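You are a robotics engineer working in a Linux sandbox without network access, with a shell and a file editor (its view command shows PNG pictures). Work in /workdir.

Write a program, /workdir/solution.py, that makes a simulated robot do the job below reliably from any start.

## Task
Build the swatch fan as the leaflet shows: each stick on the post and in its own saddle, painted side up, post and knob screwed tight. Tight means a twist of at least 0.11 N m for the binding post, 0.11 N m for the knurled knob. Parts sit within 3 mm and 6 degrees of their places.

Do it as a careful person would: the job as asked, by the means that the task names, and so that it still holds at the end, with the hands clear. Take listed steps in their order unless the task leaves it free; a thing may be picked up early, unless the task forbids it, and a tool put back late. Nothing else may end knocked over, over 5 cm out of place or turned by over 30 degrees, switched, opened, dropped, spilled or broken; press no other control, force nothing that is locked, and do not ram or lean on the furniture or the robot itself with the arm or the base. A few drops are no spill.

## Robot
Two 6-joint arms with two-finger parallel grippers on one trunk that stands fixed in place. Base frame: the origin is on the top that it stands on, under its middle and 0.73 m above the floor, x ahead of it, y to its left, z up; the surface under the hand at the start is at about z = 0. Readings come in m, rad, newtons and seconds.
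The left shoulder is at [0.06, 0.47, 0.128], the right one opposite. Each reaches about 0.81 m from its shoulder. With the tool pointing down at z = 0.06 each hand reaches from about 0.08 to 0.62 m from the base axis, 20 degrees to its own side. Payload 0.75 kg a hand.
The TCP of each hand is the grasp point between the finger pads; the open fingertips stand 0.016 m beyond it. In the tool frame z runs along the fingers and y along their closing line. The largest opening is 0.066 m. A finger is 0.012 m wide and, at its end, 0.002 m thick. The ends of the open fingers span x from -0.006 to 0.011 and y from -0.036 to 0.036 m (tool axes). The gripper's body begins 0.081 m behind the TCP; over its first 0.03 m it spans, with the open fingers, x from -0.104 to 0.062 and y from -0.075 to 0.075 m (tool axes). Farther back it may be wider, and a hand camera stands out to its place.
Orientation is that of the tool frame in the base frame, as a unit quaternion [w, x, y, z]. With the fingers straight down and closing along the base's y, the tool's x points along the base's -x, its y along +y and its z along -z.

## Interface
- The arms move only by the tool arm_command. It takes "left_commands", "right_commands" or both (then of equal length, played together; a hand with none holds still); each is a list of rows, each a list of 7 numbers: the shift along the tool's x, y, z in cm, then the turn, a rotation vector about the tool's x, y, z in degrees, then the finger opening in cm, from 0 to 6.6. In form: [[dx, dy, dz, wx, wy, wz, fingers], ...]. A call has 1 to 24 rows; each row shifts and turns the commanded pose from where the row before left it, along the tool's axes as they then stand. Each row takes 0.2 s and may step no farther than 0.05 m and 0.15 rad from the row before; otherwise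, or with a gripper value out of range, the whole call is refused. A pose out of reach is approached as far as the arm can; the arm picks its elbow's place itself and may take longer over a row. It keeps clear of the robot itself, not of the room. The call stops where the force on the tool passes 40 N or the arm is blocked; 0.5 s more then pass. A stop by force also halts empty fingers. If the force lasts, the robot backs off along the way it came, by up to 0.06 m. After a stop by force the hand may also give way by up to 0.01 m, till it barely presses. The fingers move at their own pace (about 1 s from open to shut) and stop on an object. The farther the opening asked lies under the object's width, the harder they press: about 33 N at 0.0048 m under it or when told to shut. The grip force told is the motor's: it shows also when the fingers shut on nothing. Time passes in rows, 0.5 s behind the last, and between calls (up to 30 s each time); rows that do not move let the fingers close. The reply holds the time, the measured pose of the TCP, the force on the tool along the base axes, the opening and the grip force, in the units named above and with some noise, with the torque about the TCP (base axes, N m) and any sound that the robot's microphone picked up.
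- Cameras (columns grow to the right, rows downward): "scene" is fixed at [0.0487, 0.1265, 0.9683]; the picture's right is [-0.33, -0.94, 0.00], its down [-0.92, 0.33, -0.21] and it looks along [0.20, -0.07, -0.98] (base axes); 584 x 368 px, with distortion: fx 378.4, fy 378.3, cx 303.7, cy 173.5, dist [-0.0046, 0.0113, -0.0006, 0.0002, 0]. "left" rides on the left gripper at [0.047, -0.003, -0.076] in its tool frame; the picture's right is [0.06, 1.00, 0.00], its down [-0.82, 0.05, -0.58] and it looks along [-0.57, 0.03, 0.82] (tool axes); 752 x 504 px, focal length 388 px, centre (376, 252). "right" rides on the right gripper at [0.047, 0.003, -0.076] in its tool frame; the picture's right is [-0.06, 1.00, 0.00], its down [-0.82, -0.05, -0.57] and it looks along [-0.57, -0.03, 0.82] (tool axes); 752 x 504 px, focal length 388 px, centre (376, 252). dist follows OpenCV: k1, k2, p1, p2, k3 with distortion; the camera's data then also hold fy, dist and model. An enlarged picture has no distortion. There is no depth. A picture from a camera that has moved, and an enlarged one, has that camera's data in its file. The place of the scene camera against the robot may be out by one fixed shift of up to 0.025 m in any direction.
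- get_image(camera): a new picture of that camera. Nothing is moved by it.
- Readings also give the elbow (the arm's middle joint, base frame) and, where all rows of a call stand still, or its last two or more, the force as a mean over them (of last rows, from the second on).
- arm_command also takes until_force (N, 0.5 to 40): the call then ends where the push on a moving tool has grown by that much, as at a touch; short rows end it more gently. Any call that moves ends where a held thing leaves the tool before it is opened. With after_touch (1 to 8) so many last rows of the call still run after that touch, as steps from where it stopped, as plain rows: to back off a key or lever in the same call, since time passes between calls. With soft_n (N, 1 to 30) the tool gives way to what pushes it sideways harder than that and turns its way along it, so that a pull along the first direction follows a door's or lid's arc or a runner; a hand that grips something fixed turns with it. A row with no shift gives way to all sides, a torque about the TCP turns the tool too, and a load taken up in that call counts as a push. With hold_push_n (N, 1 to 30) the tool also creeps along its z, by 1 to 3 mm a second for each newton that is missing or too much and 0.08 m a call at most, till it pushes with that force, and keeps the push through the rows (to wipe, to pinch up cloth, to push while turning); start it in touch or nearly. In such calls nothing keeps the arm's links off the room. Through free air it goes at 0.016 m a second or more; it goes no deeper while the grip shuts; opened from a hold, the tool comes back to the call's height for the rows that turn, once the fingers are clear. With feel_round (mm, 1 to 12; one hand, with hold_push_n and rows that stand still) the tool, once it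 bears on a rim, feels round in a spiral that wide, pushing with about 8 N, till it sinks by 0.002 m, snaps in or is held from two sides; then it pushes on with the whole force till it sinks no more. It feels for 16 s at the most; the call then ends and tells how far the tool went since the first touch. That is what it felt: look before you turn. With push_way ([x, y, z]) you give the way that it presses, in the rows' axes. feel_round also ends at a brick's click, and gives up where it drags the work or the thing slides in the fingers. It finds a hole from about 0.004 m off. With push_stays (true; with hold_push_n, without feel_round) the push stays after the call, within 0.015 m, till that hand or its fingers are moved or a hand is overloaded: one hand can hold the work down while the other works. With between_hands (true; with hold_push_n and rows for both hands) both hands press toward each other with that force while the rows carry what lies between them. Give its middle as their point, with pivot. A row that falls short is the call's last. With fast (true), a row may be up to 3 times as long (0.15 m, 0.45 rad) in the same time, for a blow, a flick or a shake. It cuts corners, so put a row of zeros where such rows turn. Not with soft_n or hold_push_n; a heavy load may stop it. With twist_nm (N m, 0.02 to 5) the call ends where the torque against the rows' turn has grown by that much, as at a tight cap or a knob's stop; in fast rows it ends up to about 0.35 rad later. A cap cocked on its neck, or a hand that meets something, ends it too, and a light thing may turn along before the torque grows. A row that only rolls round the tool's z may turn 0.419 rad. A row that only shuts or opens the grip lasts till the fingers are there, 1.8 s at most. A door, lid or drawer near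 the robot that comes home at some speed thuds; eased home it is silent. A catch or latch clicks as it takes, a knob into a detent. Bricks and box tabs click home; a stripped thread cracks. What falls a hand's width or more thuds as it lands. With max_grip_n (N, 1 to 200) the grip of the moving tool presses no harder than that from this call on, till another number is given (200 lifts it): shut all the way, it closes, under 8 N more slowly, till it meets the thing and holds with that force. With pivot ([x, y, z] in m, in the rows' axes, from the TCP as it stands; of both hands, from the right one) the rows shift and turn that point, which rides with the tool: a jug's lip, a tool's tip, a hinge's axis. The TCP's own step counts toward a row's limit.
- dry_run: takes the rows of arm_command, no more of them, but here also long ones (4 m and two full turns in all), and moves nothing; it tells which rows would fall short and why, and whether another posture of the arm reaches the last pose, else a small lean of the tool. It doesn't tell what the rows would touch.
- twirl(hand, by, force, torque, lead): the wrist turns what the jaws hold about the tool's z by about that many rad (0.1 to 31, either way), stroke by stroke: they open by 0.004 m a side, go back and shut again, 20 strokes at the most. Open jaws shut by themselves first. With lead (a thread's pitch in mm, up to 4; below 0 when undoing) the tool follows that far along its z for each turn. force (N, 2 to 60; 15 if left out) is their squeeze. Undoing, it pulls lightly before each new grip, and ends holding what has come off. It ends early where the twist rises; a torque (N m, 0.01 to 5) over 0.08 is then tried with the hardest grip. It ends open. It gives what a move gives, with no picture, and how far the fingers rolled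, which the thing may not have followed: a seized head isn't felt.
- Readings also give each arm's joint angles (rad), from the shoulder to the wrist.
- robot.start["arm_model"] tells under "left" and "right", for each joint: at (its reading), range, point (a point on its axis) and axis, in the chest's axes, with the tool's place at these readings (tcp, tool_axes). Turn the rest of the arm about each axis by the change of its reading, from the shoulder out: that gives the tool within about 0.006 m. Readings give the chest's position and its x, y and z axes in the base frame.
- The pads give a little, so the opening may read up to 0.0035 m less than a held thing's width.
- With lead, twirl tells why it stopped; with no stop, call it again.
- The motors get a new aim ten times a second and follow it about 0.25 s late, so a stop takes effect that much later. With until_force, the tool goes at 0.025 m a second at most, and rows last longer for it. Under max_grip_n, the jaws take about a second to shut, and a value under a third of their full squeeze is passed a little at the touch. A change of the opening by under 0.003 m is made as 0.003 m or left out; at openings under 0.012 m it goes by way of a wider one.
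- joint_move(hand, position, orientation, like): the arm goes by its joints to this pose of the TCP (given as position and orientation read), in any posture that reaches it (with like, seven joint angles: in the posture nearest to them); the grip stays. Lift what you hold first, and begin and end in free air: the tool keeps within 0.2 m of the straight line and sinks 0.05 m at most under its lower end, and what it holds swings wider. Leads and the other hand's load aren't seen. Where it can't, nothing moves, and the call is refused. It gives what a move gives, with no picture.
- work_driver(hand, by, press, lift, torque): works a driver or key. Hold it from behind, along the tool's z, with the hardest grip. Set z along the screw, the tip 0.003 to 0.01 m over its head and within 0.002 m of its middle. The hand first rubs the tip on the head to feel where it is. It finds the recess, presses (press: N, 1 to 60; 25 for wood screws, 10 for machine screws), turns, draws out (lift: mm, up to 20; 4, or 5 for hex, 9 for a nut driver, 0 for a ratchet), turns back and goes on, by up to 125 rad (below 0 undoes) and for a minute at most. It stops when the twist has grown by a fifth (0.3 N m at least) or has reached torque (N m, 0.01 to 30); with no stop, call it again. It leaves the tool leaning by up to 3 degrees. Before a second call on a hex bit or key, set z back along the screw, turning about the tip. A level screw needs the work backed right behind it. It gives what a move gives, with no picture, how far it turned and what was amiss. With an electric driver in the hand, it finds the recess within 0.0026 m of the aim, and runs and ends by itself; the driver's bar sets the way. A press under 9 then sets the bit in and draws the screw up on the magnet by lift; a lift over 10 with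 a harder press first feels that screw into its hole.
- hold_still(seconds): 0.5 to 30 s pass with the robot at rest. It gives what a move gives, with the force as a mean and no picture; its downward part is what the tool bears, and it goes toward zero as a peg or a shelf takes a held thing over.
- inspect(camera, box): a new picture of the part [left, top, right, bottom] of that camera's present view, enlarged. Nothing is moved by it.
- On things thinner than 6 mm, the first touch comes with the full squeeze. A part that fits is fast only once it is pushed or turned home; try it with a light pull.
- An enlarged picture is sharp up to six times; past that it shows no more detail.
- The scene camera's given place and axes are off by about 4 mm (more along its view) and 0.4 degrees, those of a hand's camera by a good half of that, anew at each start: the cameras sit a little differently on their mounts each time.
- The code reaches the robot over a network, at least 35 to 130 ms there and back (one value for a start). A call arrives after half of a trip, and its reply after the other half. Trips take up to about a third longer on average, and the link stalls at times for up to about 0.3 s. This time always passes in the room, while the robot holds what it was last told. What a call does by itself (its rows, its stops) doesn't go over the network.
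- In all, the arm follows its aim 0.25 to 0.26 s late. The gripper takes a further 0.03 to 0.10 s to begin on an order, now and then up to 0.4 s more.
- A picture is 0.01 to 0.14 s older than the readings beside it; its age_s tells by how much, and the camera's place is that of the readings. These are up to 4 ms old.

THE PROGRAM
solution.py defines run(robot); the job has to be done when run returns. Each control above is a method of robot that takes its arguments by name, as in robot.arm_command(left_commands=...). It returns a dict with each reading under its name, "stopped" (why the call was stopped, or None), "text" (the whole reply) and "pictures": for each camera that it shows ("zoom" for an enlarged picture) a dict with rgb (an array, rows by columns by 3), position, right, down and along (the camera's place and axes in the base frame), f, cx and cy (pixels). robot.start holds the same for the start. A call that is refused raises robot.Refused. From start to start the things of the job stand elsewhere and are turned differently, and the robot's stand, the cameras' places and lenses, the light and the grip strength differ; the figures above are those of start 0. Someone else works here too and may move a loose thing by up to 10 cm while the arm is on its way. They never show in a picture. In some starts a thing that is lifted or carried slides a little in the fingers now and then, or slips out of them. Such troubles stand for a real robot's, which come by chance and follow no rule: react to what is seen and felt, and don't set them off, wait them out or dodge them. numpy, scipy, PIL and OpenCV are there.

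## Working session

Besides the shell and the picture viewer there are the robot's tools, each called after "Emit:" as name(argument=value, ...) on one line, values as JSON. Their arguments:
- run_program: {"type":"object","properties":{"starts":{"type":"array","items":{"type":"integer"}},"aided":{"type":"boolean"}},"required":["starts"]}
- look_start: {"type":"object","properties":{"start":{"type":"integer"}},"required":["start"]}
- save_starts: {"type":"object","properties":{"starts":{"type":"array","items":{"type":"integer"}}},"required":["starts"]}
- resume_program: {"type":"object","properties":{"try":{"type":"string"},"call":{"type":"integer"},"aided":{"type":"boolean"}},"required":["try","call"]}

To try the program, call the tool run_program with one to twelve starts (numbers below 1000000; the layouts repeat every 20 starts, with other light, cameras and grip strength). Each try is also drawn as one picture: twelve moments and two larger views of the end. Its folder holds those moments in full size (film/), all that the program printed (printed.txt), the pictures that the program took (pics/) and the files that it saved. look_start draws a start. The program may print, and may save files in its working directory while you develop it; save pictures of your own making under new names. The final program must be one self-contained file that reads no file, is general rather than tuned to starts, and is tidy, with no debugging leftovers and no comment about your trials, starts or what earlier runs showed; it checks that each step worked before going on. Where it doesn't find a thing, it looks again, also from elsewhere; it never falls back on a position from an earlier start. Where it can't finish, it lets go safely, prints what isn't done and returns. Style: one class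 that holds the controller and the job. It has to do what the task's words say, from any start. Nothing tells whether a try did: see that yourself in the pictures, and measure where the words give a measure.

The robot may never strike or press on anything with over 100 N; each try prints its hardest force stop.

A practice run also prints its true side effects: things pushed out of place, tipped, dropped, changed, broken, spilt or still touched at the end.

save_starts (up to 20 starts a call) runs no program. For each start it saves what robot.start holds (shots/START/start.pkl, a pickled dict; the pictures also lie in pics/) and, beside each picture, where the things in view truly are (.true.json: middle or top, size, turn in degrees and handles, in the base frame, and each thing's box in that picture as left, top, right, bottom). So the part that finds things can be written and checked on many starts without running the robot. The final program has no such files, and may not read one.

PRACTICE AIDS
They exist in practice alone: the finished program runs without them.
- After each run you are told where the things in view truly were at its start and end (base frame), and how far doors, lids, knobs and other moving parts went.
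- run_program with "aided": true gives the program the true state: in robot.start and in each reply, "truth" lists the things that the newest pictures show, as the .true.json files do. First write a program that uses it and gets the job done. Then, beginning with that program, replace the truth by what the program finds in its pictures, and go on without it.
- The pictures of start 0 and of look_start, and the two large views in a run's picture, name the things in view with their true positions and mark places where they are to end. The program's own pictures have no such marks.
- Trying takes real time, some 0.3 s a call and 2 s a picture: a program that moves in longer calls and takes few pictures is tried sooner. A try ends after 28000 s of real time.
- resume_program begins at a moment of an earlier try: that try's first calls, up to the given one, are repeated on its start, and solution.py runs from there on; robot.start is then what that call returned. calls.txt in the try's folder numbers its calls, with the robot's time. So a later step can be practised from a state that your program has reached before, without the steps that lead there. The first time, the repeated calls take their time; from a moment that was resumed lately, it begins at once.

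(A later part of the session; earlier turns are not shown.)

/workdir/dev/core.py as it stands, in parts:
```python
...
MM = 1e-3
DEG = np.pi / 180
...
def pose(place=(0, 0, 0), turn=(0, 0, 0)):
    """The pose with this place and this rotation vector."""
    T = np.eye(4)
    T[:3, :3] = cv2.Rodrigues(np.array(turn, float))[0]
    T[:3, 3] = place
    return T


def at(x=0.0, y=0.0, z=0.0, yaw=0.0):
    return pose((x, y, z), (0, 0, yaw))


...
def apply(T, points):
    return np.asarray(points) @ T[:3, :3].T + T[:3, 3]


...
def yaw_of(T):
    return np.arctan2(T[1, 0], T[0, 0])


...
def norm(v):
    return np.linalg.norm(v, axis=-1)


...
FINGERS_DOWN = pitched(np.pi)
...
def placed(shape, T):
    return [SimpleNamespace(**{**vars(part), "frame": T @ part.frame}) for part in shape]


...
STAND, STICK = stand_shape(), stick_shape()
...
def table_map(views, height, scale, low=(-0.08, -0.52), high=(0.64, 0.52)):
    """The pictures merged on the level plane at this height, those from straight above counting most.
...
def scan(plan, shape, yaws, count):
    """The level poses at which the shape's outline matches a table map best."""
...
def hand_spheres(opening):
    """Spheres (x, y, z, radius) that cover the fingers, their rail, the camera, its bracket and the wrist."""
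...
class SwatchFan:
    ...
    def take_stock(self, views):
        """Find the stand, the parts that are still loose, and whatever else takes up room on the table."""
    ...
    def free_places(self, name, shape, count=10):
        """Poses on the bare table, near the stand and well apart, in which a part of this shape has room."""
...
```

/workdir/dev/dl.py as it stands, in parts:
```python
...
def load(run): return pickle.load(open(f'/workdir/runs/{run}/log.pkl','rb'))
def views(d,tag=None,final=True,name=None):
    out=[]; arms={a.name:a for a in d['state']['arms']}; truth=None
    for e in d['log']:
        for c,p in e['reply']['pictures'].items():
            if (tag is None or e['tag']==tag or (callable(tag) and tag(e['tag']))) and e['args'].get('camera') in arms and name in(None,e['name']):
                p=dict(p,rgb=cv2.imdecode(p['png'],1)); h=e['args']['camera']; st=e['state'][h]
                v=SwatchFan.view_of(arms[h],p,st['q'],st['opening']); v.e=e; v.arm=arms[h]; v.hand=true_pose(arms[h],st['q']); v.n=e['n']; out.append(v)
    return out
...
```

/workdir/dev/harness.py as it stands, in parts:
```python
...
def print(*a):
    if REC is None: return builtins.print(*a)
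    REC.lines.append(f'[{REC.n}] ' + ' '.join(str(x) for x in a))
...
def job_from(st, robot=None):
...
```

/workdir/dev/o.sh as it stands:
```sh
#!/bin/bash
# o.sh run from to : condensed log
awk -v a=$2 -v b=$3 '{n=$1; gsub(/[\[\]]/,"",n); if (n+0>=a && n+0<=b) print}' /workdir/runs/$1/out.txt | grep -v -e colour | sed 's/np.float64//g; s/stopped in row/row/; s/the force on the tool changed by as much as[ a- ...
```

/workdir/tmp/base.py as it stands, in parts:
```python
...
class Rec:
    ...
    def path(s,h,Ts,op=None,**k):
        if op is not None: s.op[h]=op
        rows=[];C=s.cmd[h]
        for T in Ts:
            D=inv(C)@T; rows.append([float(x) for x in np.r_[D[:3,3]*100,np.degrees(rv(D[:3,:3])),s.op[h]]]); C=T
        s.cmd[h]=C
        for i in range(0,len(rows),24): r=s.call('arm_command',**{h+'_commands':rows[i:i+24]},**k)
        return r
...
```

Emit:
run_program(starts=[200,201,202,203,205,207,208,210,213,214,218,219], aided=true)

```text
start 200: the program ran to its end; ended at 1750 s after 1187 calls; force stops 0; side effects: none; picture: runs/039_start200/film.png
truly, at the start (base frame, m): swatch stick middle [0.25, -0.165, 0.018], turned -74.0 degrees; swatch stick middle [0.35, 0.322, 0.018], turned 83.0 degrees; swatch stick middle [0.352, -0.138, 0.018], turned -74.0 degrees; swatch stick middle [0.245, 0.333, 0.018], turned 83.0 degrees; swatch stick middle [0.181, -0.184, 0.018], turned -76.0 degrees; swatch stick middle [0.384, 0.319, 0.018], turned 84.0 degrees; swatch stick middle [0.282, -0.157, 0.018], turned -76.0 degrees; swatch stick middle [0.279, 0.329, 0.018], turned 84.0 degrees; swatch stick middle [0.216, -0.175, 0.018], turned -75.0 degrees; swatch stick middle [0.417, 0.316, 0.018], turned 85.0 degrees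; swatch stick middle [0.313, 0.326, 0.018], turned 85.0 degrees; swatch stick middle [0.317, -0.148, 0.018], turned -75.0 degrees; spacer collar middle [0.435, 0.037, 0.005], turned -106.0 degrees; binding post middle [0.14, 0.286, 0.009], turned 63.0 degrees; knurled knob middle [0.415, 0.192, 0.007], turned 21.0 degrees; stick rest middle [0.266, -0.159, 0.008], turned -75.0 degrees
truly, at the end (base frame, m): swatch stick middle [0.26, 0.127, 0.027], turned 72.0 degrees; swatch stick middle [0.273, 0.122, 0.03], turned 59.0 degrees; swatch stick middle [0.284, 0.113, 0.033], turned 45.0 degrees; swatch stick middle [0.294, 0.101, 0.036], turned 31.0 degrees; swatch stick middle [0.299, 0.088, 0.039], turned 17.0 degrees; swatch stick middle [0.301, 0.073, 0.042], turned 3.0 degrees; swatch stick middle [0.301, 0.059, 0.045], turned -11.0 degrees; swatch stick middle [0.296, 0.044, 0.048], turned -25.0 degrees; swatch stick middle [0.288, 0.033, 0.051], turned -39.0 degrees; swatch stick middle [0.277, 0.022, 0.055], turned -54.0 degrees; swatch stick middle [0.265, 0.015, 0.058], turned -67.0 degrees; swatch stick middle [0.251, 0.011, 0.061], turned -81.0 degrees; spacer collar middle [0.242, 0.071, 0.064], turned -169.0 degrees; binding post middle [0.241, 0.07, 0.046], turned -2.0 degrees; knurled knob middle [0.241, 0.07, 0.078], turned 29.0 degrees; open polish bottle middle [0.269, -0.35, 0.033], turned -78.0 degrees
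built 15 [] ['[97] drop post', '[271] drop red', '[366] drop orange', '[459] drop yellow', '[724] the purple is not where it was'] calls 1187 cpu 159

start 201: the program ran to its end; ended at 1805 s after 1192 calls; force stops 0; side effects: none; picture: runs/039_start201/film.png
truly, at the start (base frame, m): swatch stick middle [0.235, -0.277, 0.018], turned -89.0 degrees; swatch stick middle [0.245, 0.166, 0.018], turned 73.0 degrees; swatch stick middle [0.34, -0.277, 0.018], turned -89.0 degrees; swatch stick middle [0.144, 0.195, 0.018], turned 73.0 degrees; swatch stick middle [0.163, -0.278, 0.018], turned -91.0 degrees; swatch stick middle [0.278, 0.157, 0.018], turned 74.0 degrees; swatch stick middle [0.268, -0.277, 0.018], turned -91.0 degrees; swatch stick middle [0.176, 0.186, 0.018], turned 74.0 degrees; swatch stick middle [0.199, -0.278, 0.018], turned -90.0 degrees; swatch stick middle [0.31, 0.148, 0.018], turned 75.0 degrees; swatch stick middle [0.209, 0.176, 0.018], turned 75.0 degrees; swatch stick middle [0.304, -0.277, 0.018], turned -90.0 degrees; spacer collar middle [0.093, -0.017, 0.005], turned 171.0 degrees; binding post middle [0.143, -0.064, 0.008], turned 117.0 degrees; knurled knob middle [0.141, -0.152, 0.007], turned -3.0 degrees; fan stand middle [0.275, -0.035, 0.032], turned -90.0 degrees
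truly, at the end (base frame, m): swatch stick middle [0.258, 0.026, 0.027], turned 75.0 degrees; swatch stick middle [0.272, 0.02, 0.03], turned 61.0 degrees; swatch stick middle [0.283, 0.012, 0.033], turned 47.0 degrees; swatch stick middle [0.293, 0.001, 0.036], turned 33.0 degrees; swatch stick middle [0.299, -0.012, 0.039], turned 19.0 degrees; swatch stick middle [0.302, -0.027, 0.042], turned 5.0 degrees; swatch stick middle [0.302, -0.041, 0.045], turned -9.0 degrees; swatch stick middle [0.298, -0.055, 0.048], turned -22.0 degrees; swatch stick middle [0.29, -0.067, 0.051], turned -37.0 degrees; swatch stick middle [0.28, -0.079, 0.055], turned -50.0 degrees; swatch stick middle [0.267, -0.086, 0.058], turned -65.0 degrees; swatch stick middle [0.254, -0.091, 0.061], turned -79.0 degrees; spacer collar middle [0.242, -0.031, 0.064], turned -130.0 degrees; binding post middle [0.242, -0.032, 0.046], turned -86.0 degrees; knurled knob middle [0.242, -0.032, 0.078], turned -27.0 degrees; open polish bottle middle [0.269, -0.45, 0.033], turned -78.0 degrees
built 15 [] ['[97] drop post', '[324] drop grey', '[700] drop pink', '[800] drop brown'] calls 1192 cpu 151

start 202: the program ran to its end; ended at 1855 s after 1304 calls; force stops 0; side effects: none; picture: runs/039_start202/film.png
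truly, at the start (base frame, m): swatch stick middle [0.194, -0.277, 0.018], turned -90.0 degrees; swatch stick middle [0.198, 0.176, 0.018], turned 67.0 degrees; swatch stick middle [0.299, -0.278, 0.018], turned -90.0 degrees; swatch stick middle [0.1, 0.214, 0.018], turned 67.0 degrees; swatch stick middle [0.122, -0.276, 0.018], turned -92.0 degrees; swatch stick middle [0.229, 0.163, 0.018], turned 68.0 degrees; swatch stick middle [0.227, -0.277, 0.018], turned -92.0 degrees; swatch stick middle [0.132, 0.202, 0.018], turned 68.0 degrees; swatch stick middle [0.158, -0.276, 0.018], turned -91.0 degrees; swatch stick middle [0.261, 0.15, 0.018], turned 69.0 degrees; swatch stick middle [0.163, 0.189, 0.018], turned 69.0 degrees; swatch stick middle [0.263, -0.278, 0.018], turned -91.0 degrees; spacer collar middle [0.119, -0.02, 0.005], turned -75.0 degrees; binding post middle [0.281, -0.153, 0.009], turned 124.0 degrees; knurled knob middle [0.33, 0.02, 0.007], turned 18.0 degrees; leaflet middle [0.525, 0.042, 0.133], turned -99.0 degrees
truly, at the end (base frame, m): swatch stick middle [0.203, 0.021, 0.027], turned 80.0 degrees; swatch stick middle [0.217, 0.017, 0.03], turned 66.0 degrees; swatch stick middle [0.23, 0.008, 0.033], turned 51.0 degrees; swatch stick middle [0.24, -0.002, 0.036], turned 37.0 degrees; swatch stick middle [0.247, -0.014, 0.039], turned 23.0 degrees; swatch stick middle [0.251, -0.027, 0.042], turned 9.0 degrees; swatch stick middle [0.253, -0.042, 0.045], turned -5.0 degrees; swatch stick middle [0.249, -0.057, 0.048], turned -19.0 degrees; swatch stick middle [0.243, -0.071, 0.051], turned -33.0 degrees; swatch stick middle [0.234, -0.082, 0.055], turned -47.0 degrees; swatch stick middle [0.221, -0.09, 0.058], turned -61.0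 degrees; swatch stick middle [0.208, -0.095, 0.061], turned -75.0 degrees; spacer collar middle [0.192, -0.038, 0.064], turned -71.0 degrees; binding post middle [0.192, -0.038, 0.046], turned -89.0 degrees; knurled knob middle [0.192, -0.038, 0.078], turned 56.0 degrees; header sign middle [0.355, -0.445, 0.064], turned -90.0 degrees
built 15 [] ['[285] drop red', '[846] drop white', '[944] drop black', '[1108] drop collar'] calls 1304 cpu 147

start 203: the program ran to its end; ended at 1275 s after 726 calls; force stops 0; side effects: none; picture: runs/039_start203/film.png
truly, at the start (base frame, m): swatch stick middle [0.229, -0.113, 0.018], turned -93.0 degrees; swatch stick middle [0.268, 0.334, 0.018], turned 86.0 degrees; swatch stick middle [0.334, -0.12, 0.018], turned -93.0 degrees; swatch stick middle [0.164, 0.339, 0.018], turned 86.0 degrees; swatch stick middle [0.157, -0.109, 0.018], turned -95.0 degrees; swatch stick middle [0.302, 0.332, 0.018], turned 87.0 degrees; swatch stick middle [0.262, -0.115, 0.018], turned -95.0 degrees; swatch stick middle [0.198, 0.337, 0.018], turned 87.0 degrees; swatch stick middle [0.193, -0.111, 0.018], turned -94.0 degrees; swatch stick middle [0.336, 0.33, 0.018], turned 88.0 degrees; swatch stick middle [0.231, 0.335, 0.018], turned 88.0 degrees; swatch stick middle [0.298, -0.118, 0.018], turned -94.0 degrees; spacer collar middle [0.379, 0.101, 0.005], turned 142.0 degrees; binding post middle [0.507, 0.369, 0.008], turned 72.0 degrees; knurled knob middle [0.112, 0.196, 0.007], turned -7.0 degrees; fan stand middle [0.275, 0.115, 0.032], turned -90.0 degrees
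truly, at the end (base frame, m): swatch stick middle [0.265, 0.177, 0.027], turned 71.0 degrees; swatch stick middle [0.278, 0.17, 0.03], turned 57.0 degrees; swatch stick middle [0.288, 0.161, 0.033], turned 42.0 degrees; swatch stick middle [0.12, 0.332, 0.003], turned 75.0 degrees; swatch stick middle [0.157, -0.109, 0.018], turned -95.0 degrees; swatch stick middle [0.302, 0.332, 0.018], turned 87.0 degrees; swatch stick middle [0.262, -0.115, 0.018], turned -95.0 degrees; swatch stick middle [0.198, 0.337, 0.018], turned 87.0 degrees; swatch stick middle [0.193, -0.111, 0.018], turned -94.0 degrees; swatch stick middle [0.336, 0.33, 0.018], turned 88.0 degrees; swatch stick middle [0.231, 0.335, 0.018], turned 88.0 degrees; swatch stick middle [0.298, -0.118, 0.018], turned -94.0 degrees; spacer collar middle [0.119, 0.072, 0.005], turned 25.0 degrees; binding post middle [0.244, 0.121, 0.046], turned -65.0 degrees; knurled knob middle [0.112, 0.196, 0.007], turned -7.0 degrees; open polish bottle middle [0.335, -0.335, 0.033], turned -82.0 degrees
built 4 ['red', 'orange', 'yellow', 'green', 'teal', 'blue', 'purple', 'pink', 'brown', 'grey', 'white', 'black'] ['[95] row 4 (left hand): the held thing left the tool; the co', '[495] drop green', '[540] the left arm fell short', '[584] the left arm fell short', '[629] the left arm fell short', '[674] the left arm fell short', '[718] the left arm fell short'] calls 726 cpu 138

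start 205: the program ran to its end; ended at 1824 s after 1249 calls; force stops 0; side effects: none; picture: runs/039_start205/film.png
truly, at the start (base frame, m): swatch stick middle [0.243, -0.24, 0.018], turned -71.0 degrees; swatch stick middle [0.285, 0.201, 0.018], turned 120.0 degrees; swatch stick middle [0.343, -0.208, 0.018], turned -71.0 degrees; swatch stick middle [0.196, 0.146, 0.018], turned 120.0 degrees; swatch stick middle [0.175, -0.262, 0.018], turned -73.0 degrees; swatch stick middle [0.314, 0.219, 0.018], turned 121.0 degrees; swatch stick middle [0.274, -0.23, 0.018], turned -73.0 degrees; swatch stick middle [0.225, 0.164, 0.018], turned 121.0 degrees; swatch stick middle [0.209, -0.251, 0.018], turned -72.0 degrees; swatch stick middle [0.343, 0.236, 0.018], turned 122.0 degrees; swatch stick middle [0.254, 0.182, 0.018], turned 122.0 degrees; swatch stick middle [0.309, -0.219, 0.018], turned -72.0 degrees; spacer collar middle [0.436, -0.293, 0.005], turned -101.0 degrees; binding post middle [0.363, 0.02, 0.009], turned 59.0 degrees; knurled knob middle [0.104, 0.029, 0.007], turned 134.0 degrees; fan stand middle [0.225, -0.035, 0.032], turned -90.0 degrees
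truly, at the end (base frame, m): swatch stick middle [0.206, 0.024, 0.027], turned 76.0 degrees; swatch stick middle [0.221, 0.019, 0.03], turned 62.0 degrees; swatch stick middle [0.231, 0.01, 0.033], turned 48.0 degrees; swatch stick middle [0.241, -0.001, 0.036], turned 35.0 degrees; swatch stick middle [0.248, -0.013, 0.039], turned 20.0 degrees; swatch stick middle [0.251, -0.028, 0.042], turned 7.0 degrees; swatch stick middle [0.251, -0.042, 0.045], turned -8.0 degrees; swatch stick middle [0.248, -0.056, 0.048], turned -21.0 degrees; swatch stick middle [0.241, -0.07, 0.051], turned -36.0 degrees; swatch stick middle [0.231, -0.08, 0.055], turned -49.0 degrees; swatch stick middle [0.219, -0.087, 0.058], turned -64.0 degrees; swatch stick middle [0.204, -0.093, 0.061], turned -77.0 degrees; spacer collar middle [0.191, -0.034, 0.064], turned -41.0 degrees; binding post middle [0.192, -0.034, 0.046], turned 73.0 degrees; knurled knob middle [0.192, -0.034, 0.078], turned 129.0 degrees; header sign middle [0.355, -0.445, 0.064], turned -90.0 degrees
built 15 [] ['[235] drop green', '[627] drop pink', '[840] drop white', '[988] the collar is not between the fingers', '[1047] drop collar'] calls 1249 cpu 157

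start 207: the program ran to its end; ended at 1879 s after 1222 calls; force stops 0; side effects: none; picture: runs/039_start207/film.png
truly, at the start (base frame, m): swatch stick middle [0.235, -0.214, 0.018], turned -78.0 degrees; swatch stick middle [0.232, 0.273, 0.018], turned 89.0 degrees; swatch stick middle [0.338, -0.195, 0.018], turned -78.0 degrees; swatch stick middle [0.127, 0.274, 0.018], turned 89.0 degrees; swatch stick middle [0.164, -0.228, 0.018], turned -80.0 degrees; swatch stick middle [0.265, 0.273, 0.018], turned 90.0 degrees; swatch stick middle [0.267, -0.208, 0.018], turned -80.0 degrees; swatch stick middle [0.16, 0.274, 0.018], turned 90.0 degrees; swatch stick middle [0.199, -0.221, 0.018], turned -79.0 degrees; swatch stick middle [0.299, 0.273, 0.018], turned 91.0 degrees; swatch stick middle [0.194, 0.273, 0.018], turned 91.0 degrees; swatch stick middle [0.303, -0.202, 0.018], turned -79.0 degrees; spacer collar middle [0.333, 0.045, 0.005], turned 167.0 degrees; binding post middle [0.087, 0.053, 0.009], turned 165.0 degrees; knurled knob middle [0.247, -0.107, 0.007], turned -5.0 degrees; fan stand middle [0.225, 0.015, 0.032], turned -90.0 degrees
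truly, at the end (base frame, m): swatch stick middle [0.206, 0.076, 0.027], turned 75.0 degrees; swatch stick middle [0.22, 0.07, 0.03], turned 62.0 degrees; swatch stick middle [0.231, 0.061, 0.033], turned 48.0 degrees; swatch stick middle [0.241, 0.05, 0.036], turned 34.0 degrees; swatch stick middle [0.248, 0.037, 0.039], turned 21.0 degrees; swatch stick middle [0.251, 0.023, 0.042], turned 6.0 degrees; swatch stick middle [0.251, 0.009, 0.045], turned -8.0 degrees; swatch stick middle [0.247, -0.005, 0.048], turned -22.0 degrees; swatch stick middle [0.241, -0.019, 0.051], turned -36.0 degrees; swatch stick middle [0.23, -0.028, 0.055], turned -50.0 degrees; swatch stick middle [0.218, -0.036, 0.058], turned -64.0 degrees; swatch stick middle [0.204, -0.041, 0.061], turned -78.0 degrees; spacer collar middle [0.191, 0.017, 0.064], turned 155.0 degrees; binding post middle [0.192, 0.017, 0.046], turned 153.0 degrees; knurled knob middle [0.192, 0.017, 0.078], turned -47.0 degrees; header sign middle [0.355, -0.395, 0.064], turned -90.0 degrees
built 15 [] ['[261] the collar is not where it was', '[319] drop collar', '[445] drop orange', '[687] drop blue', '[894] drop grey'] calls 1222 cpu 159

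start 208: the program did not end by itself; ended at 1195 s after 782 calls; force stops 0; side effects: none; picture: runs/039_start208/film.png
truly, at the start (base frame, m): swatch stick middle [0.192, -0.183, 0.018], turned -97.0 degrees; swatch stick middle [0.329, 0.203, 0.018], turned 84.0 degrees; swatch stick middle [0.296, -0.197, 0.018], turned -97.0 degrees; swatch stick middle [0.224, 0.212, 0.018], turned 84.0 degrees; swatch stick middle [0.121, -0.174, 0.018], turned -99.0 degrees; swatch stick middle [0.363, 0.201, 0.018], turned 85.0 degrees; swatch stick middle [0.225, -0.187, 0.018], turned -99.0 degrees; swatch stick middle [0.258, 0.209, 0.018], turned 85.0 degrees; swatch stick middle [0.156, -0.178, 0.018], turned -98.0 degrees; swatch stick middle [0.397, 0.198, 0.018], turned 86.0 degrees; swatch stick middle [0.292, 0.206, 0.018], turned 86.0 degrees; swatch stick middle [0.261, -0.192, 0.018], turned -98.0 degrees; spacer collar middle [0.468, 0.313, 0.005], turned -65.0 degrees; binding post middle [0.139, -0.023, 0.009], turned -134.0 degrees; knurled knob middle [0.356, -0.153, 0.007], turned -65.0 degrees; fan stand middle [0.275, 0.015, 0.032], turned -90.0 degrees
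truly, at the end (base frame, m): swatch stick middle [0.259, 0.074, 0.027], turned 76.0 degrees; swatch stick middle [0.273, 0.068, 0.03], turned 61.0 degrees; swatch stick middle [0.284, 0.061, 0.033], turned 48.0 degrees; swatch stick middle [0.294, 0.049, 0.036], turned 33.0 degrees; swatch stick middle [0.301, 0.037, 0.039], turned 20.0 degrees; swatch stick middle [0.304, 0.022, 0.042], turned 6.0 degrees; swatch stick middle [0.304, 0.009, 0.045], turned -8.0 degrees; swatch stick middle [0.3, -0.007, 0.048], turned -22.0 degrees; swatch stick middle [0.293, -0.018, 0.052], turned -36.0 degrees; swatch stick middle [0.397, 0.198, 0.018], turned 86.0 degrees; swatch stick middle [0.172, 0.057, 0.003], turned -80.0 degrees; swatch stick middle [0.261, -0.192, 0.018], turned -98.0 degrees; spacer collar middle [0.468, 0.313, 0.005], turned -65.0 degrees; binding post middle [0.245, 0.017, 0.046], turned -34.0 degrees; knurled knob middle [0.356, -0.153, 0.007], turned -65.0 degrees; stick rest middle [0.31, 0.203, 0.008], turned -95.0 degrees

start 210: the program did not end by itself; ended at 1010 s after 581 calls; force stops 0; side effects: none; picture: runs/039_start210/film.png
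truly, at the start (base frame, m): swatch stick middle [0.268, -0.253, 0.018], turned -90.0 degrees; swatch stick middle [0.31, 0.215, 0.018], turned 80.0 degrees; swatch stick middle [0.373, -0.255, 0.018], turned -90.0 degrees; swatch stick middle [0.206, 0.232, 0.018], turned 80.0 degrees; swatch stick middle [0.196, -0.251, 0.018], turned -92.0 degrees; swatch stick middle [0.343, 0.209, 0.018], turned 81.0 degrees; swatch stick middle [0.301, -0.254, 0.018], turned -92.0 degrees; swatch stick middle [0.24, 0.226, 0.018], turned 81.0 degrees; swatch stick middle [0.232, -0.252, 0.018], turned -91.0 degrees; swatch stick middle [0.377, 0.204, 0.018], turned 82.0 degrees; swatch stick middle [0.273, 0.221, 0.018], turned 82.0 degrees; swatch stick middle [0.337, -0.254, 0.018], turned -91.0 degrees; spacer collar middle [0.227, 0.093, 0.005], turned 20.0 degrees; binding post middle [0.101, -0.003, 0.008], turned 125.0 degrees; knurled knob middle [0.31, 0.089, 0.007], turned 101.0 degrees; stick rest middle [0.291, 0.216, 0.008], turned -99.0 degrees
truly, at the end (base frame, m): swatch stick middle [0.262, 0.027, 0.027], turned 74.0 degrees; swatch stick middle [0.275, 0.02, 0.03], turned 61.0 degrees; swatch stick middle [0.405, -0.245, 0.002], turned -90.0 degrees; swatch stick middle [0.206, 0.232, 0.018], turned 80.0 degrees; swatch stick middle [0.196, -0.251, 0.018], turned -92.0 degrees; swatch stick middle [0.343, 0.209, 0.018], turned 81.0 degrees; swatch stick middle [0.301, -0.254, 0.018], turned -92.0 degrees; swatch stick middle [0.24, 0.226, 0.018], turned 81.0 degrees; swatch stick middle [0.232, -0.252, 0.018], turned -91.0 degrees; swatch stick middle [0.377, 0.204, 0.018], turned 82.0 degrees; swatch stick middle [0.273, 0.221, 0.018], turned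 82.0 degrees; swatch stick middle [0.337, -0.254, 0.018], turned -91.0 degrees; spacer collar middle [0.227, 0.093, 0.005], turned 20.0 degrees; binding post middle [0.246, -0.031, 0.046], turned -2.0 degrees; knurled knob middle [0.125, -0.065, 0.007], turned 119.0 degrees; stick rest middle [0.285, -0.251, 0.008], turned -91.0 degrees

start 213: the program did not end by itself; ended at 1553 s after 1050 calls; force stops 0; side effects: none; picture: runs/039_start213/film.png
truly, at the start (base frame, m): swatch stick middle [0.29, -0.25, 0.018], turned -91.0 degrees; swatch stick middle [0.328, 0.182, 0.018], turned 89.0 degrees; swatch stick middle [0.395, -0.253, 0.018], turned -91.0 degrees; swatch stick middle [0.223, 0.182, 0.018], turned 89.0 degrees; swatch stick middle [0.218, -0.247, 0.018], turned -93.0 degrees; swatch stick middle [0.362, 0.182, 0.018], turned 90.0 degrees; swatch stick middle [0.323, -0.251, 0.018], turned -93.0 degrees; swatch stick middle [0.257, 0.182, 0.018], turned 90.0 degrees; swatch stick middle [0.254, -0.248, 0.018], turned -92.0 degrees; swatch stick middle [0.396, 0.182, 0.018], turned 91.0 degrees; swatch stick middle [0.291, 0.182, 0.018], turned 91.0 degrees; swatch stick middle [0.359, -0.252, 0.018], turned -92.0 degrees; spacer collar middle [0.513, -0.239, 0.005], turned 70.0 degrees; binding post middle [0.144, 0.107, 0.008], turned 71.0 degrees; knurled knob middle [0.125, -0.087, 0.007], turned 50.0 degrees; leaflet middle [0.54, 0.027, 0.133], turned -87.0 degrees
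truly, at the end (base frame, m): swatch stick middle [0.262, 0.028, 0.027], turned 72.0 degrees; swatch stick middle [0.275, 0.022, 0.03], turned 58.0 degrees; swatch stick middle [0.287, 0.013, 0.033], turned 45.0 degrees; swatch stick middle [0.296, 0.001, 0.036], turned 30.0 degrees; swatch stick middle [0.302, -0.012, 0.039], turned 17.0 degrees; swatch stick middle [0.304, -0.027, 0.042], turned 2.0 degrees; swatch stick middle [0.303, -0.041, 0.045], turned -12.0 degrees; swatch stick middle [0.298, -0.055, 0.048], turned -26.0 degrees; swatch stick middle [0.291, -0.067, 0.051], turned -40.0 degrees; swatch stick middle [0.28, -0.078, 0.055], turned -53.0 degrees; swatch stick middle [0.268, -0.084, 0.058], turned -67.0 degrees; swatch stick middle [0.254, -0.088, 0.061], turned -81.0 degrees; binding post middle [0.244, -0.029, 0.046], turned 58.0 degrees; knurled knob middle [0.125, -0.087, 0.007], turned 50.0 degrees; stick rest middle [0.307, -0.248, 0.008], turned -92.0 degrees; open polish bottle middle [0.325, -0.403, 0.033], turned -96.0 degrees

start 214: the program ran to its end; ended at 1606 s after 1103 calls; force stops 0; side effects: none; picture: runs/039_start214/film.png
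truly, at the start (base frame, m): swatch stick middle [0.306, -0.128, 0.018], turned -101.0 degrees; swatch stick middle [0.342, 0.288, 0.018], turned 78.0 degrees; swatch stick middle [0.408, -0.149, 0.018], turned -101.0 degrees; swatch stick middle [0.239, 0.308, 0.018], turned 78.0 degrees; swatch stick middle [0.235, -0.113, 0.018], turned -103.0 degrees; swatch stick middle [0.375, 0.282, 0.018], turned 79.0 degrees; swatch stick middle [0.338, -0.134, 0.018], turned -103.0 degrees; swatch stick middle [0.272, 0.302, 0.018], turned 79.0 degrees; swatch stick middle [0.27, -0.12, 0.018], turned -102.0 degrees; swatch stick middle [0.408, 0.275, 0.018], turned 80.0 degrees; swatch stick middle [0.305, 0.295, 0.018], turned 80.0 degrees; swatch stick middle [0.373, -0.142, 0.018], turned -102.0 degrees; spacer collar middle [0.366, 0.089, 0.005], turned -158.0 degrees; binding post middle [0.148, 0.197, 0.009], turned 76.0 degrees; knurled knob middle [0.448, 0.163, 0.007], turned 161.0 degrees; stick rest middle [0.322, -0.129, 0.008], turned -102.0 degrees
truly, at the end (base frame, m): swatch stick middle [0.26, 0.125, 0.027], turned 75.0 degrees; swatch stick middle [0.273, 0.12, 0.03], turned 61.0 degrees; swatch stick middle [0.285, 0.111, 0.033], turned 47.0 degrees; swatch stick middle [0.295, 0.1, 0.036], turned 33.0 degrees; swatch stick middle [0.301, 0.087, 0.039], turned 19.0 degrees; swatch stick middle [0.304, 0.072, 0.042], turned 5.0 degrees; swatch stick middle [0.304, 0.058, 0.045], turned -9.0 degrees; swatch stick middle [0.299, 0.044, 0.048], turned -23.0 degrees; swatch stick middle [0.293, 0.032, 0.051], turned -36.0 degrees; swatch stick middle [0.283, 0.02, 0.055], turned -50.0 degrees; swatch stick middle [0.27, 0.013, 0.058], turned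 -64.0 degrees; swatch stick middle [0.257, 0.008, 0.061], turned -78.0 degrees; spacer collar middle [0.245, 0.067, 0.064], turned 140.0 degrees; binding post middle [0.245, 0.067, 0.046], turned 89.0 degrees; knurled knob middle [0.245, 0.067, 0.078], turned 79.0 degrees; open polish bottle middle [0.269, -0.35, 0.033], turned -78.0 degrees
built 15 [] ['[567] drop brown', '[729] drop white', '[825] drop black', '[955] drop knob'] calls 1103 cpu 130

start 218: the program ran to its end; ended at 1727 s after 1160 calls; force stops 0; side effects: none; picture: runs/039_start218/film.png
truly, at the start (base frame, m): swatch stick middle [0.347, -0.135, 0.018], turned -78.0 degrees; swatch stick middle [0.24, 0.26, 0.018], turned 84.0 degrees; swatch stick middle [0.45, -0.115, 0.018], turned -78.0 degrees; swatch stick middle [0.135, 0.269, 0.018], turned 84.0 degrees; swatch stick middle [0.276, -0.148, 0.018], turned -80.0 degrees; swatch stick middle [0.274, 0.257, 0.018], turned 85.0 degrees; swatch stick middle [0.38, -0.129, 0.018], turned -80.0 degrees; swatch stick middle [0.169, 0.267, 0.018], turned 85.0 degrees; swatch stick middle [0.312, -0.142, 0.018], turned -79.0 degrees; swatch stick middle [0.307, 0.254, 0.018], turned 86.0 degrees; swatch stick middle [0.203, 0.264, 0.018], turned 86.0 degrees; swatch stick middle [0.415, -0.122, 0.018], turned -79.0 degrees; spacer collar middle [0.386, 0.063, 0.005], turned 34.0 degrees; binding post middle [0.451, 0.215, 0.009], turned -125.0 degrees; knurled knob middle [0.099, 0.029, 0.007], turned 21.0 degrees; stick rest middle [0.363, -0.13, 0.008], turned -79.0 degrees
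truly, at the end (base frame, m): swatch stick middle [0.264, 0.132, 0.027], turned 70.0 degrees; swatch stick middle [0.278, 0.125, 0.03], turned 56.0 degrees; swatch stick middle [0.289, 0.115, 0.033], turned 41.0 degrees; swatch stick middle [0.297, 0.103, 0.036], turned 27.0 degrees; swatch stick middle [0.302, 0.089, 0.039], turned 14.0 degrees; swatch stick middle [0.305, 0.075, 0.042], turned -1.0 degrees; swatch stick middle [0.302, 0.061, 0.045], turned -14.0 degrees; swatch stick middle [0.297, 0.046, 0.048], turned -28.0 degrees; swatch stick middle [0.288, 0.035, 0.051], turned -42.0 degrees; swatch stick middle [0.278, 0.025, 0.055], turned -56.0 degrees; swatch stick middle [0.264, 0.019, 0.058], turned -70.0 degrees; swatch stick middle [0.25, 0.016, 0.061], turned -84.0 degrees; spacer collar middle [0.243, 0.075, 0.064], turned 27.0 degrees; binding post middle [0.244, 0.075, 0.046], turned -52.0 degrees; knurled knob middle [0.244, 0.075, 0.078], turned -115.0 degrees; open polish bottle middle [0.269, -0.35, 0.033], turned -78.0 degrees
built 15 [] ['[437] drop teal', '[573] drop purple', '[690] drop pink', '[1001] drop knob'] calls 1160 cpu 138

start 219: the program ran to its end; ended at 1925 s after 1310 calls; force stops 0; side effects: none; picture: runs/039_start219/film.png
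truly, at the start (base frame, m): swatch stick middle [0.3, -0.083, 0.018], turned -82.0 degrees; swatch stick middle [0.299, 0.331, 0.018], turned 110.0 degrees; swatch stick middle [0.404, -0.07, 0.018], turned -82.0 degrees; swatch stick middle [0.201, 0.294, 0.018], turned 110.0 degrees; swatch stick middle [0.229, -0.092, 0.018], turned -84.0 degrees; swatch stick middle [0.331, 0.343, 0.018], turned 111.0 degrees; swatch stick middle [0.333, -0.079, 0.018], turned -84.0 degrees; swatch stick middle [0.233, 0.306, 0.018], turned 111.0 degrees; swatch stick middle [0.265, -0.087, 0.018], turned -83.0 degrees; swatch stick middle [0.363, 0.355, 0.018], turned 112.0 degrees; swatch stick middle [0.264, 0.318, 0.018], turned 112.0 degrees; swatch stick middle [0.369, -0.074, 0.018], turned -83.0 degrees; spacer collar middle [0.351, 0.046, 0.005], turned 42.0 degrees; binding post middle [0.089, 0.315, 0.008], turned 129.0 degrees; knurled knob middle [0.332, 0.136, 0.007], turned -50.0 degrees; stick rest middle [0.316, -0.079, 0.008], turned -83.0 degrees
truly, at the end (base frame, m): swatch stick middle [0.207, 0.178, 0.027], turned 72.0 degrees; swatch stick middle [0.22, 0.171, 0.03], turned 58.0 degrees; swatch stick middle [0.231, 0.162, 0.033], turned 44.0 degrees; swatch stick middle [0.24, 0.15, 0.036], turned 30.0 degrees; swatch stick middle [0.245, 0.137, 0.039], turned 16.0 degrees; swatch stick middle [0.247, 0.122, 0.042], turned 1.0 degrees; swatch stick middle [0.247, 0.109, 0.045], turned -12.0 degrees; swatch stick middle [0.242, 0.094, 0.048], turned -26.0 degrees; swatch stick middle [0.234, 0.082, 0.051], turned -40.0 degrees; swatch stick middle [0.224, 0.073, 0.055], turned -54.0 degrees; swatch stick middle [0.21, 0.066, 0.058], turned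 -68.0 degrees; swatch stick middle [0.197, 0.063, 0.061], turned -82.0 degrees; binding post middle [0.188, 0.121, 0.046], turned 118.0 degrees; knurled knob middle [0.188, 0.121, 0.078], turned -161.0 degrees; header sign middle [0.355, -0.295, 0.064], turned -90.0 degrees; open polish bottle middle [0.285, -0.335, 0.033], turned -82.0 degrees
built 15 [] ['[284] drop knob', '[374] drop red', '[547] drop orange', '[593] the orange is out of reach', '[695] drop yellow'] calls 1310 cpu 159
```

```bash
cd /workdir/runs; for s in 208 210 213; do ls -la 039_start$s | head -12; cat 039_start$s/printed.txt | tail -5; tail -22 039_start$s/calls.txt | cut -c1-110; done
```

```text
total 1724
drwxr-xr-x   4 agent agent    4096 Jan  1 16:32 .
drwxr-xr-x 130 agent agent    4096 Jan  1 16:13 ..
-rw-r--r--   1 agent agent   18291 Jan  1  1970 calls.txt
drwxr-xr-x   2 agent agent    4096 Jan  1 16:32 film
-rw-r--r--   1 agent agent 1617627 Jan  1  1970 film.png
drwxr-xr-x   2 agent agent   20480 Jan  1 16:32 pics
-rw-r--r--   1 agent agent       0 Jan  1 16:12 printed.txt
-rw-r--r--   1 agent agent   90184 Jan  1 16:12 solution.py
761 1175.3 s get_image
762 1176.5 s arm_command
763 1177.3 s arm_command
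764 1178.1 s arm_command
765 1178.2 s get_image
766 1179.4 s arm_command
767 1180.2 s arm_command
768 1181.0 s arm_command
769 1181.2 s get_image
770 1183.0 s arm_command
771 1183.1 s get_image
772 1185.9 s arm_command
773 1186.0 s get_image
774 1187.2 s arm_command
775 1188.6 s arm_command
776 1189.8 s arm_command
777 1189.9 s get_image
778 1191.0 s arm_command
779 1193.2 s arm_command
780 1194.2 s arm_command
781 1195.1 s joint_move
782 1195.2 s get_image
total 1708
drwxr-xr-x   4 agent agent    4096 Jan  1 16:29 .
drwxr-xr-x 130 agent agent    4096 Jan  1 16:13 ..
-rw-r--r--   1 agent agent   13447 Jan  1  1970 calls.txt
drwxr-xr-x   2 agent agent    4096 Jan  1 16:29 film
-rw-r--r--   1 agent agent 1613301 Jan  1  1970 film.png
drwxr-xr-x   2 agent agent   12288 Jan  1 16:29 pics
-rw-r--r--   1 agent agent       0 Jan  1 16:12 printed.txt
-rw-r--r--   1 agent agent   90184 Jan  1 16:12 solution.py
560 959.3 s arm_command
561 962.5 s arm_command
562 962.6 s get_image
563 964.4 s arm_command
564 964.5 s get_image
565 967.5 s arm_command
566 967.5 s get_image
567 969.0 s arm_command
568 969.0 s get_image
569 973.8 s arm_command
570 973.9 s get_image
571 979.4 s arm_command
572 981.2 s arm_command
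573 981.2 s get_image
574 986.7 s arm_command
575 990.5 s arm_command
576 990.5 s get_image
577 1006.8 s arm_command
578 1008.3 s arm_command
579 1009.2 s arm_command
580 1010.0 s joint_move
581 1010.1 s get_image
total 1516
drwxr-xr-x   4 agent agent    4096 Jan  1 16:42 .
drwxr-xr-x 130 agent agent    4096 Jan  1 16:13 ..
-rw-r--r--   1 agent agent   24847 Jan  1  1970 calls.txt
drwxr-xr-x   2 agent agent    4096 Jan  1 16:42 film
-rw-r--r--   1 agent agent 1390988 Jan  1  1970 film.png
drwxr-xr-x   2 agent agent   20480 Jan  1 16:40 pics
-rw-r--r--   1 agent agent       0 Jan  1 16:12 printed.txt
-rw-r--r--   1 agent agent   90184 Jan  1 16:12 solution.py
1029 1505.9 s get_image
1030 1511.3 s arm_command
1031 1515.1 s arm_command
1032 1515.1 s get_image
1033 1520.5 s arm_command
1034 1522.3 s arm_command
1035 1525.5 s arm_command
1036 1525.6 s get_image
1037 1527.4 s arm_command
1038 1527.4 s get_image
1039 1530.5 s arm_command
1040 1530.6 s get_image
1041 1532.0 s arm_command
1042 1532.0 s get_image
1043 1536.7 s arm_command
1044 1536.7 s get_image
1045 1542.2 s arm_command
1046 1544.0 s arm_command
1047 1544.1 s get_image
1048 1549.5 s arm_command
1049 1553.3 s arm_command
1050 1553.3 s get_image
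```

```bash
cd /workdir/dev; ./o.sh 039_start203 490 640 250
```

```text
[491] gripped green 0.0148 [-1.07 0.02 1.12 0. 0.15 -0.17]
[495] Setback: drop green
[535] stock {'blue': [297.0, 273.0, 16.0, 88, 0.68], 'purple': [263.0, -55.0, 15.0, -95, 0.68], 'white': [226.0, 275.0, 15.0, 89, 0.67], 'brown': [193.0, -51.0, 15.0, -93, 0.67], 'black': [300.0, -57.0, 15.0, -94, 0.65], 'teal': [158.0, -49.0, 15.0, 
[535] plan green ('left', (33.9), 'lean', 0, 'place', array([ 99., 274., 0.]), -15, 'from', -15)
[539] ["left hand out of reach, approached as far as the arm can: row 2 (row 2: the arm would meet the robot's body; short by 0.013 m and 0.0 rad)"]
[540] Setback: the left arm fell short
[579] stock {'blue': [296.0, 272.0, 15.0, 87, 0.68], 'white': [226.0, 275.0, 15.0, 88, 0.67], 'black': [298.0, -57.0, 15.0, -94, 0.67], 'brown': [193.0, -50.0, 15.0, -93, 0.67], 'purple': [263.0, -54.0, 15.0, -94, 0.66], 'pink': [190.0, 277.0, 15.0, 
[579] plan green ('left', (33.7), 'lean', 0, 'place', array([ 99., 274., 0.]), -15, 'from', -15)
[583] ["left hand out of reach, approached as far as the arm can: row 2 (row 2: the arm would meet the robot's body; short by 0.02 m and 0.0 rad)"]
[584] Setback: the left arm fell short
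[623] stock {'white': [225.0, 276.0, 15.0, 88, 0.67], 'black': [299.0, -58.0, 15.0, -93, 0.67], 'blue': [297.0, 273.0, 15.0, 88, 0.67], 'purple': [263.0, -54.0, 15.0, -95, 0.66], 'brown': [193.0, -50.0, 15.0, -93, 0.66], 'pink': [190.0, 278.0, 15.0, 
[623] plan green ('left', (32.7), 'lean', 0, 'place', array([ 99., 274., 0.]), 165, 'from', 165)
[628] ["left hand out of reach, approached as far as the arm can: row 2 (row 2: the arm would meet the robot's body; short by 0.015 m and 0.0 rad)"]
[629] Setback: the left arm fell short
```

```bash
cd /workdir/dev; cat > t45.py <<'E'
from dl import *
import glob,os,gc
# nearest approach of the hand to the arms' feet in logged poses
out=[]
for p in sorted(glob.glob('/workdir/runs/03[2-9]_*')):
    run=os.path.basename(p)
    if not os.path.exists(p+'/log.pkl'): continue
    d=load(run); arms={a.name:a for a in d['state']['arms']}
    for e in d['log']:
        r=e['reply']
        if 'left_position' not in r: continue
        for h in arms:
            if h+'_commands' not in e['args']: continue
            w,x,y,z=r[h+'_orientation']; T=pose(r[h+'_position'],Rotation.from_quat([x,y,z,w]).as_rotvec())
            out.append((run,e['n'],h,T,r[h+'_opening'],"robot's body" in r['text'],r[h+'_joint angles'],arms[h].points[0]))
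    del d; gc.collect()
pickle.dump(out,open('poses.pkl','wb'))
E
python t45.py; python - <<'E'
from dl import *
R=pickle.load(open('poses.pkl','rb'))
L=[]
for run,n,h,T,op,bad,q,foot in R:
    S=hand_spheres(op); C=apply(T,S[:,:3]); g=norm(C[:,:2]-foot[:2])-S[:,3]; k=g.argmin()
    L.append((norm(T[:2,3]-foot[:2]),g[k],C[k,2],run,n,h,bad,(T[:3,3]*1e3).round(),round(yaw_of(T@FINGERS_DOWN)/DEG),round(np.arccos(-T[2,2])/DEG),q))
builtins.print(R[0][-1])
for l in [l for l in L if l[6]]+sorted(L,key=lambda l:l[1])[:25]: builtins.print(np.array(l[:3])*1e3,*l[3:])
E
```

```text
[0.06 0.47 0.08]
[154.78  90.89 170.33] 039_start203 539 left True [125. 330.  75.] -12 3 [1.18, -0.597, 0.0, 2.635, -0.037, 1.072, 0.988]
[151.61  87.9  177.53] 039_start203 583 left True [123. 332.  82.] -12 2 [1.182, -0.623, 0.0, 2.625, -0.035, 1.114, 0.988]
[148.56 103.68 120.13] 039_start203 628 left True [121. 335.  80.] 169 17 [0.923, -0.398, 0.0, 2.519, 0.173, 1.279, -2.496]
[148.79 104.09 118.86] 039_start203 673 left True [121. 334.  79.] 169 18 [0.925, -0.393, 0.0, 2.52, 0.173, 1.274, -2.496]
[153.06  89.35 176.13] 039_start203 717 left True [125. 331.  81.] -12 3 [1.178, -0.618, 0.0, 2.625, -0.038, 1.103, 0.984]
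[204.07  70.81 393.22] 039_start205 667 right False [ 192. -315.  296.] -148 16 [0.869, -0.67, 0.0, 1.946, -0.005, 1.578, -2.836]
[209.57  72.82 388.8 ] 032_start4 153 right False [ 201. -315.  297.] -149 19 [0.89, -0.677, 0.0, 1.955, -0.058, 1.538, -2.815]
[203.09  73.13 390.13] 039_start202 967 left False [192. 316. 298.] 152 19 [0.972, -0.688, 0.0, 1.955, -0.113, 1.569, -2.684]
[201.69  74.83 388.63] 035_start106 1485 right False [ 198. -323.  295.] -154 18 [0.962, -0.677, 0.0, 1.957, -0.148, 1.585, -2.656]
[208.48  77.37 389.2 ] 039_start207 726 right False [ 196. -312.  292.] -145 16 [0.974, -0.642, 0.0, 1.943, -0.119, 1.585, -2.796]
[213.32  78.44 384.85] 035_start106 1012 left False [203. 312. 299.] 146 22 [1.047, -0.667, 0.0, 1.955, -0.227, 1.545, -2.697]
[212.41  78.57 387.54] 039_start218 595 left False [202. 312. 298.] 146 20 [1.016, -0.656, 0.0, 1.944, -0.19, 1.56, -2.737]
[207.33  81.41 389.18] 035_start106 1030 right False [ 200. -317.  296.] -154 18 [0.981, -0.658, 0.0, 1.944, -0.154, 1.58, -2.641]
[208.01  81.67 390.69] 033_start102 635 left False [185. 304. 299.] 151 19 [1.059, -0.667, 0.0, 1.943, -0.138, 1.569, -2.616]
[219.13  82.3  393.18] 039_start205 275 right False [ 211. -311.  297.] -149 17 [0.792, -0.627, 0.0, 1.92, 0.021, 1.552, -2.908]
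[217.89  82.94 386.61] 039_start218 712 left False [208. 310. 297.] 146 20 [0.991, -0.641, 0.0, 1.939, -0.183, 1.546, -2.752]
[209.32  83.31 386.76] 039_start207 710 left False [192. 308. 293.] 149 18 [1.054, -0.648, 0.0, 1.95, -0.175, 1.58, -2.648]
[223.52  83.33 384.  ] 033_start102 796 right False [ 220. -314.  301.] -151 23 [0.93, -0.661, 0.0, 1.95, -0.176, 1.489, -2.737]
[214.36  84.06 388.55] 039_start214 995 right False [ 206. -312.  297.] -154 19 [0.935, -0.653, 0.0, 1.943, -0.119, 1.543, -2.681]
[224.65  84.44 385.73] 032_start10 303 left False [215. 307. 298.] 146 21 [0.916, -0.641, 0.0, 1.939, -0.119, 1.503, -2.826]
[222.84  84.49 385.14] 039_start214 751 left False [222. 317. 295.] 147 20 [0.894, -0.63, 0.0, 1.939, -0.152, 1.525, -2.833]
[218.61  84.58 382.85] 033_start102 749 right False [ 203. -305.  300.] -151 23 [1.051, -0.672, 0.0, 1.958, -0.215, 1.508, -2.616]
[216.32  84.72 388.17] 035_start106 595 right False [ 215. -319.  295.] -154 18 [0.883, -0.637, 0.0, 1.937, -0.122, 1.552, -2.735]
[216.32  84.72 388.17] 035_start106 596 right False [ 215. -319.  295.] -154 18 [0.883, -0.637, 0.0, 1.937, -0.122, 1.552, -2.735]
[223.3   84.87 391.42] 039_start205 1088 right False [ 218. -312.  296.] -149 17 [0.75, -0.618, 0.0, 1.922, 0.037, 1.536, -2.944]
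[217.72  85.5  381.92] 039_start203 696 left False [208. 311. 298.] 154 22 [1.004, -0.668, 0.0, 1.962, -0.201, 1.513, -2.611]
[213.75  85.64 388.47] 039_start214 606 right False [ 199. -308.  297.] -154 19 [0.981, -0.653, 0.0, 1.944, -0.129, 1.548, -2.641]
[217.23  85.89 389.23] 035_start106 589 right False [ 215. -318.  296.] -154 18 [0.885, -0.634, 0.0, 1.932, -0.12, 1.552, -2.73]
[151.1   87.46 214.14] 039_start203 588 left False [124. 333. 118.] -12 3 [1.185, -0.684, 0.0, 2.525, -0.038, 1.276, 0.99]
[151.01  87.52 214.74] 039_start203 589 left False [124. 333. 119.] -12 3 [1.185, -0.686, 0.0, 2.524, -0.038, 1.278, 0.99]
```

```bash
cd /workdir/dev; python - <<'E'
from dl import *
R=pickle.load(open('poses.pkl','rb'))
A=np.array([(norm(T[:2,3]-foot[:2]),T[2,3],norm(T[:2,3]),q[3]) for run,n,h,T,op,bad,q,foot in R if not bad and run!='039_start203'])*[1e3,1e3,1e3,1]
for lo,hi in ((-20,25),(25,50),(50,80),(80,130),(130,250)):
    B=A[(A[:,1]>lo)&(A[:,1]<=hi)]; builtins.print(lo,hi,np.unique(B[:,0].round(-0))[:14],np.unique(B[:,2].round())[:6],B[:,3].max())
E
cat > t46.py <<'E'
from dl import *
import tracemalloc,core
core.print=lambda *a:None
d=load('033_start100'); job=job_from(pickle.loads(d['marks']['calibrate'][1]))
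d['log']=[e for e in d['log'][:110] if e['name']=='get_image' and e['state'][e['args']['camera']]['opening']>0.06]
V=[v for v in views(d) if v.hand[2,3]>0.27][:16]; del d; builtins.print(len(V))
job.ledges=[(0.3,0.3,0.003,0.013)]*216
tracemalloc.start()
def peak(name,f):
    tracemalloc.reset_peak(); b=tracemalloc.get_traced_memory()[0]; t=time.time(); r=f(); builtins.print(name,round((tracemalloc.get_traced_memory()[1]-b)/1e6),'MB',round(time.time()-t,1),'s'); return r
plan=peak('map',lambda:table_map(V,11*MM,2*MM))
peak('scan',lambda:scan(plan,placed(STICK,at(-60*MM)),np.arange(0,360,4)*DEG,45))
peak('stock',lambda:job.take_stock(V))
P=peak('free',lambda:job.free_places('white',STICK))
builtins.print(len(P),sum(p[:2,3].sum() for p in P),{n:(p.T[:2,3]*1e3).round().tolist() for n,p in job.loose.items()})
E
python t46.py
```

```text
-20 25 [159. 161. 162. 163. 164. 197. 198. 199. 200. 210. 211. 217. 218. 227.] [ 93.  94.  97. 102. 103. 104.] 2.74
25 50 [162. 163. 164. 196. 197. 198. 199. 200. 209. 210. 216. 217. 218. 220.] [ 93.  94.  96.  97. 102. 103.] 2.724
50 80 [162. 183. 194. 197. 198. 199. 203. 210. 211. 212. 215. 217. 219. 220.] [ 91.  96. 102. 104. 105. 106.] 2.724
80 130 [161. 162. 163. 183. 188. 189. 191. 193. 195. 196. 197. 198. 199. 202.] [ 93.  95.  96. 102. 105. 106.] 2.759
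130 250 [193. 194. 232. 235. 236. 238. 240. 241. 250. 254. 258. 259. 262. 263.] [105. 106. 115. 116. 133. 134.] 2.7
14
map 41 MB 1.0 s
scan 204 MB 2.0 s
stock 217 MB 23.6 s
free 418 MB 0.7 s
102 23.210000000000047 {'brown': [202.0, -115.0], 'red': [235.0, -106.0], 'purple': [269.0, -96.0], 'teal': [169.0, -124.0], 'green': [236.0, 275.0], 'pink': [270.0, 273.0], 'yellow': [337.0, -77.0], 'white': [306.0, 270.0], 'black': [303.0, -87.0], 'orange': [345.0, 267.0], 'blue': [377.0, 264.0], 'grey': [410.0, 261.0], 'knob': [413.0, 197.0], 'collar': [436.0, 42.0], 'post': [104.0, 296.0]}
```

```bash
cd /workdir/dev; ls ../runs/039_start203/pics | sed -n '1,12p;300,304p'; ls ../runs/038_start106/pics | head -8; grep -n get_image ../runs/039_start203/calls.txt | head -4;  grep -n get_image ../runs/038_start106/calls.txt | head -3; df -h /workdir | tail -1; du -sh ../runs; python - <<'E'
from dl import *
d=load('039_start203'); es=[e for e in d['log'] if e['name']=='get_image']; builtins.print([e['n'] for e in es[:4]],len(es))
import glob
f=sorted(glob.glob('/workdir/runs/039_start203/pics/*.png')); builtins.print(len(f))
a=cv2.imdecode(list(es[0]['reply']['pictures'].values())[0]['png'],1)
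for x in f[:5]:
    b=cv2.imread(x)[...,::-1]; builtins.print(x,b.shape==a.shape and abs(b.astype(int)-a).max())
E
```

```text
000_left.json
000_left.png
000_right.json
000_right.png
000_scene.json
000_scene.png
007_left.json
007_left.png
009_left.json
009_left.png
012_left.json
012_left.png
672_right.png
675_right.json
675_right.png
691_left.json
691_left.png
320_right.json
320_right.png
326_right.json
326_right.png
332_left.json
332_left.png
335_left.json
335_left.png
6:6 9.4 s get_image
8:8 11.3 s get_image
10:10 14.5 s get_image
12:12 16.1 s get_image
6:6 10.1 s get_image
8:8 12.2 s get_image
10:10 15.4 s get_image
/dev/vda        252G   17G   66G  20% /
15G	../runs
[6, 8, 10, 12] 174
177
/workdir/runs/039_start203/pics/000_left.png 242
/workdir/runs/039_start203/pics/000_right.png 243
/workdir/runs/039_start203/pics/000_scene.png False
/workdir/runs/039_start203/pics/007_left.png 0
/workdir/runs/039_start203/pics/009_left.png 248
```

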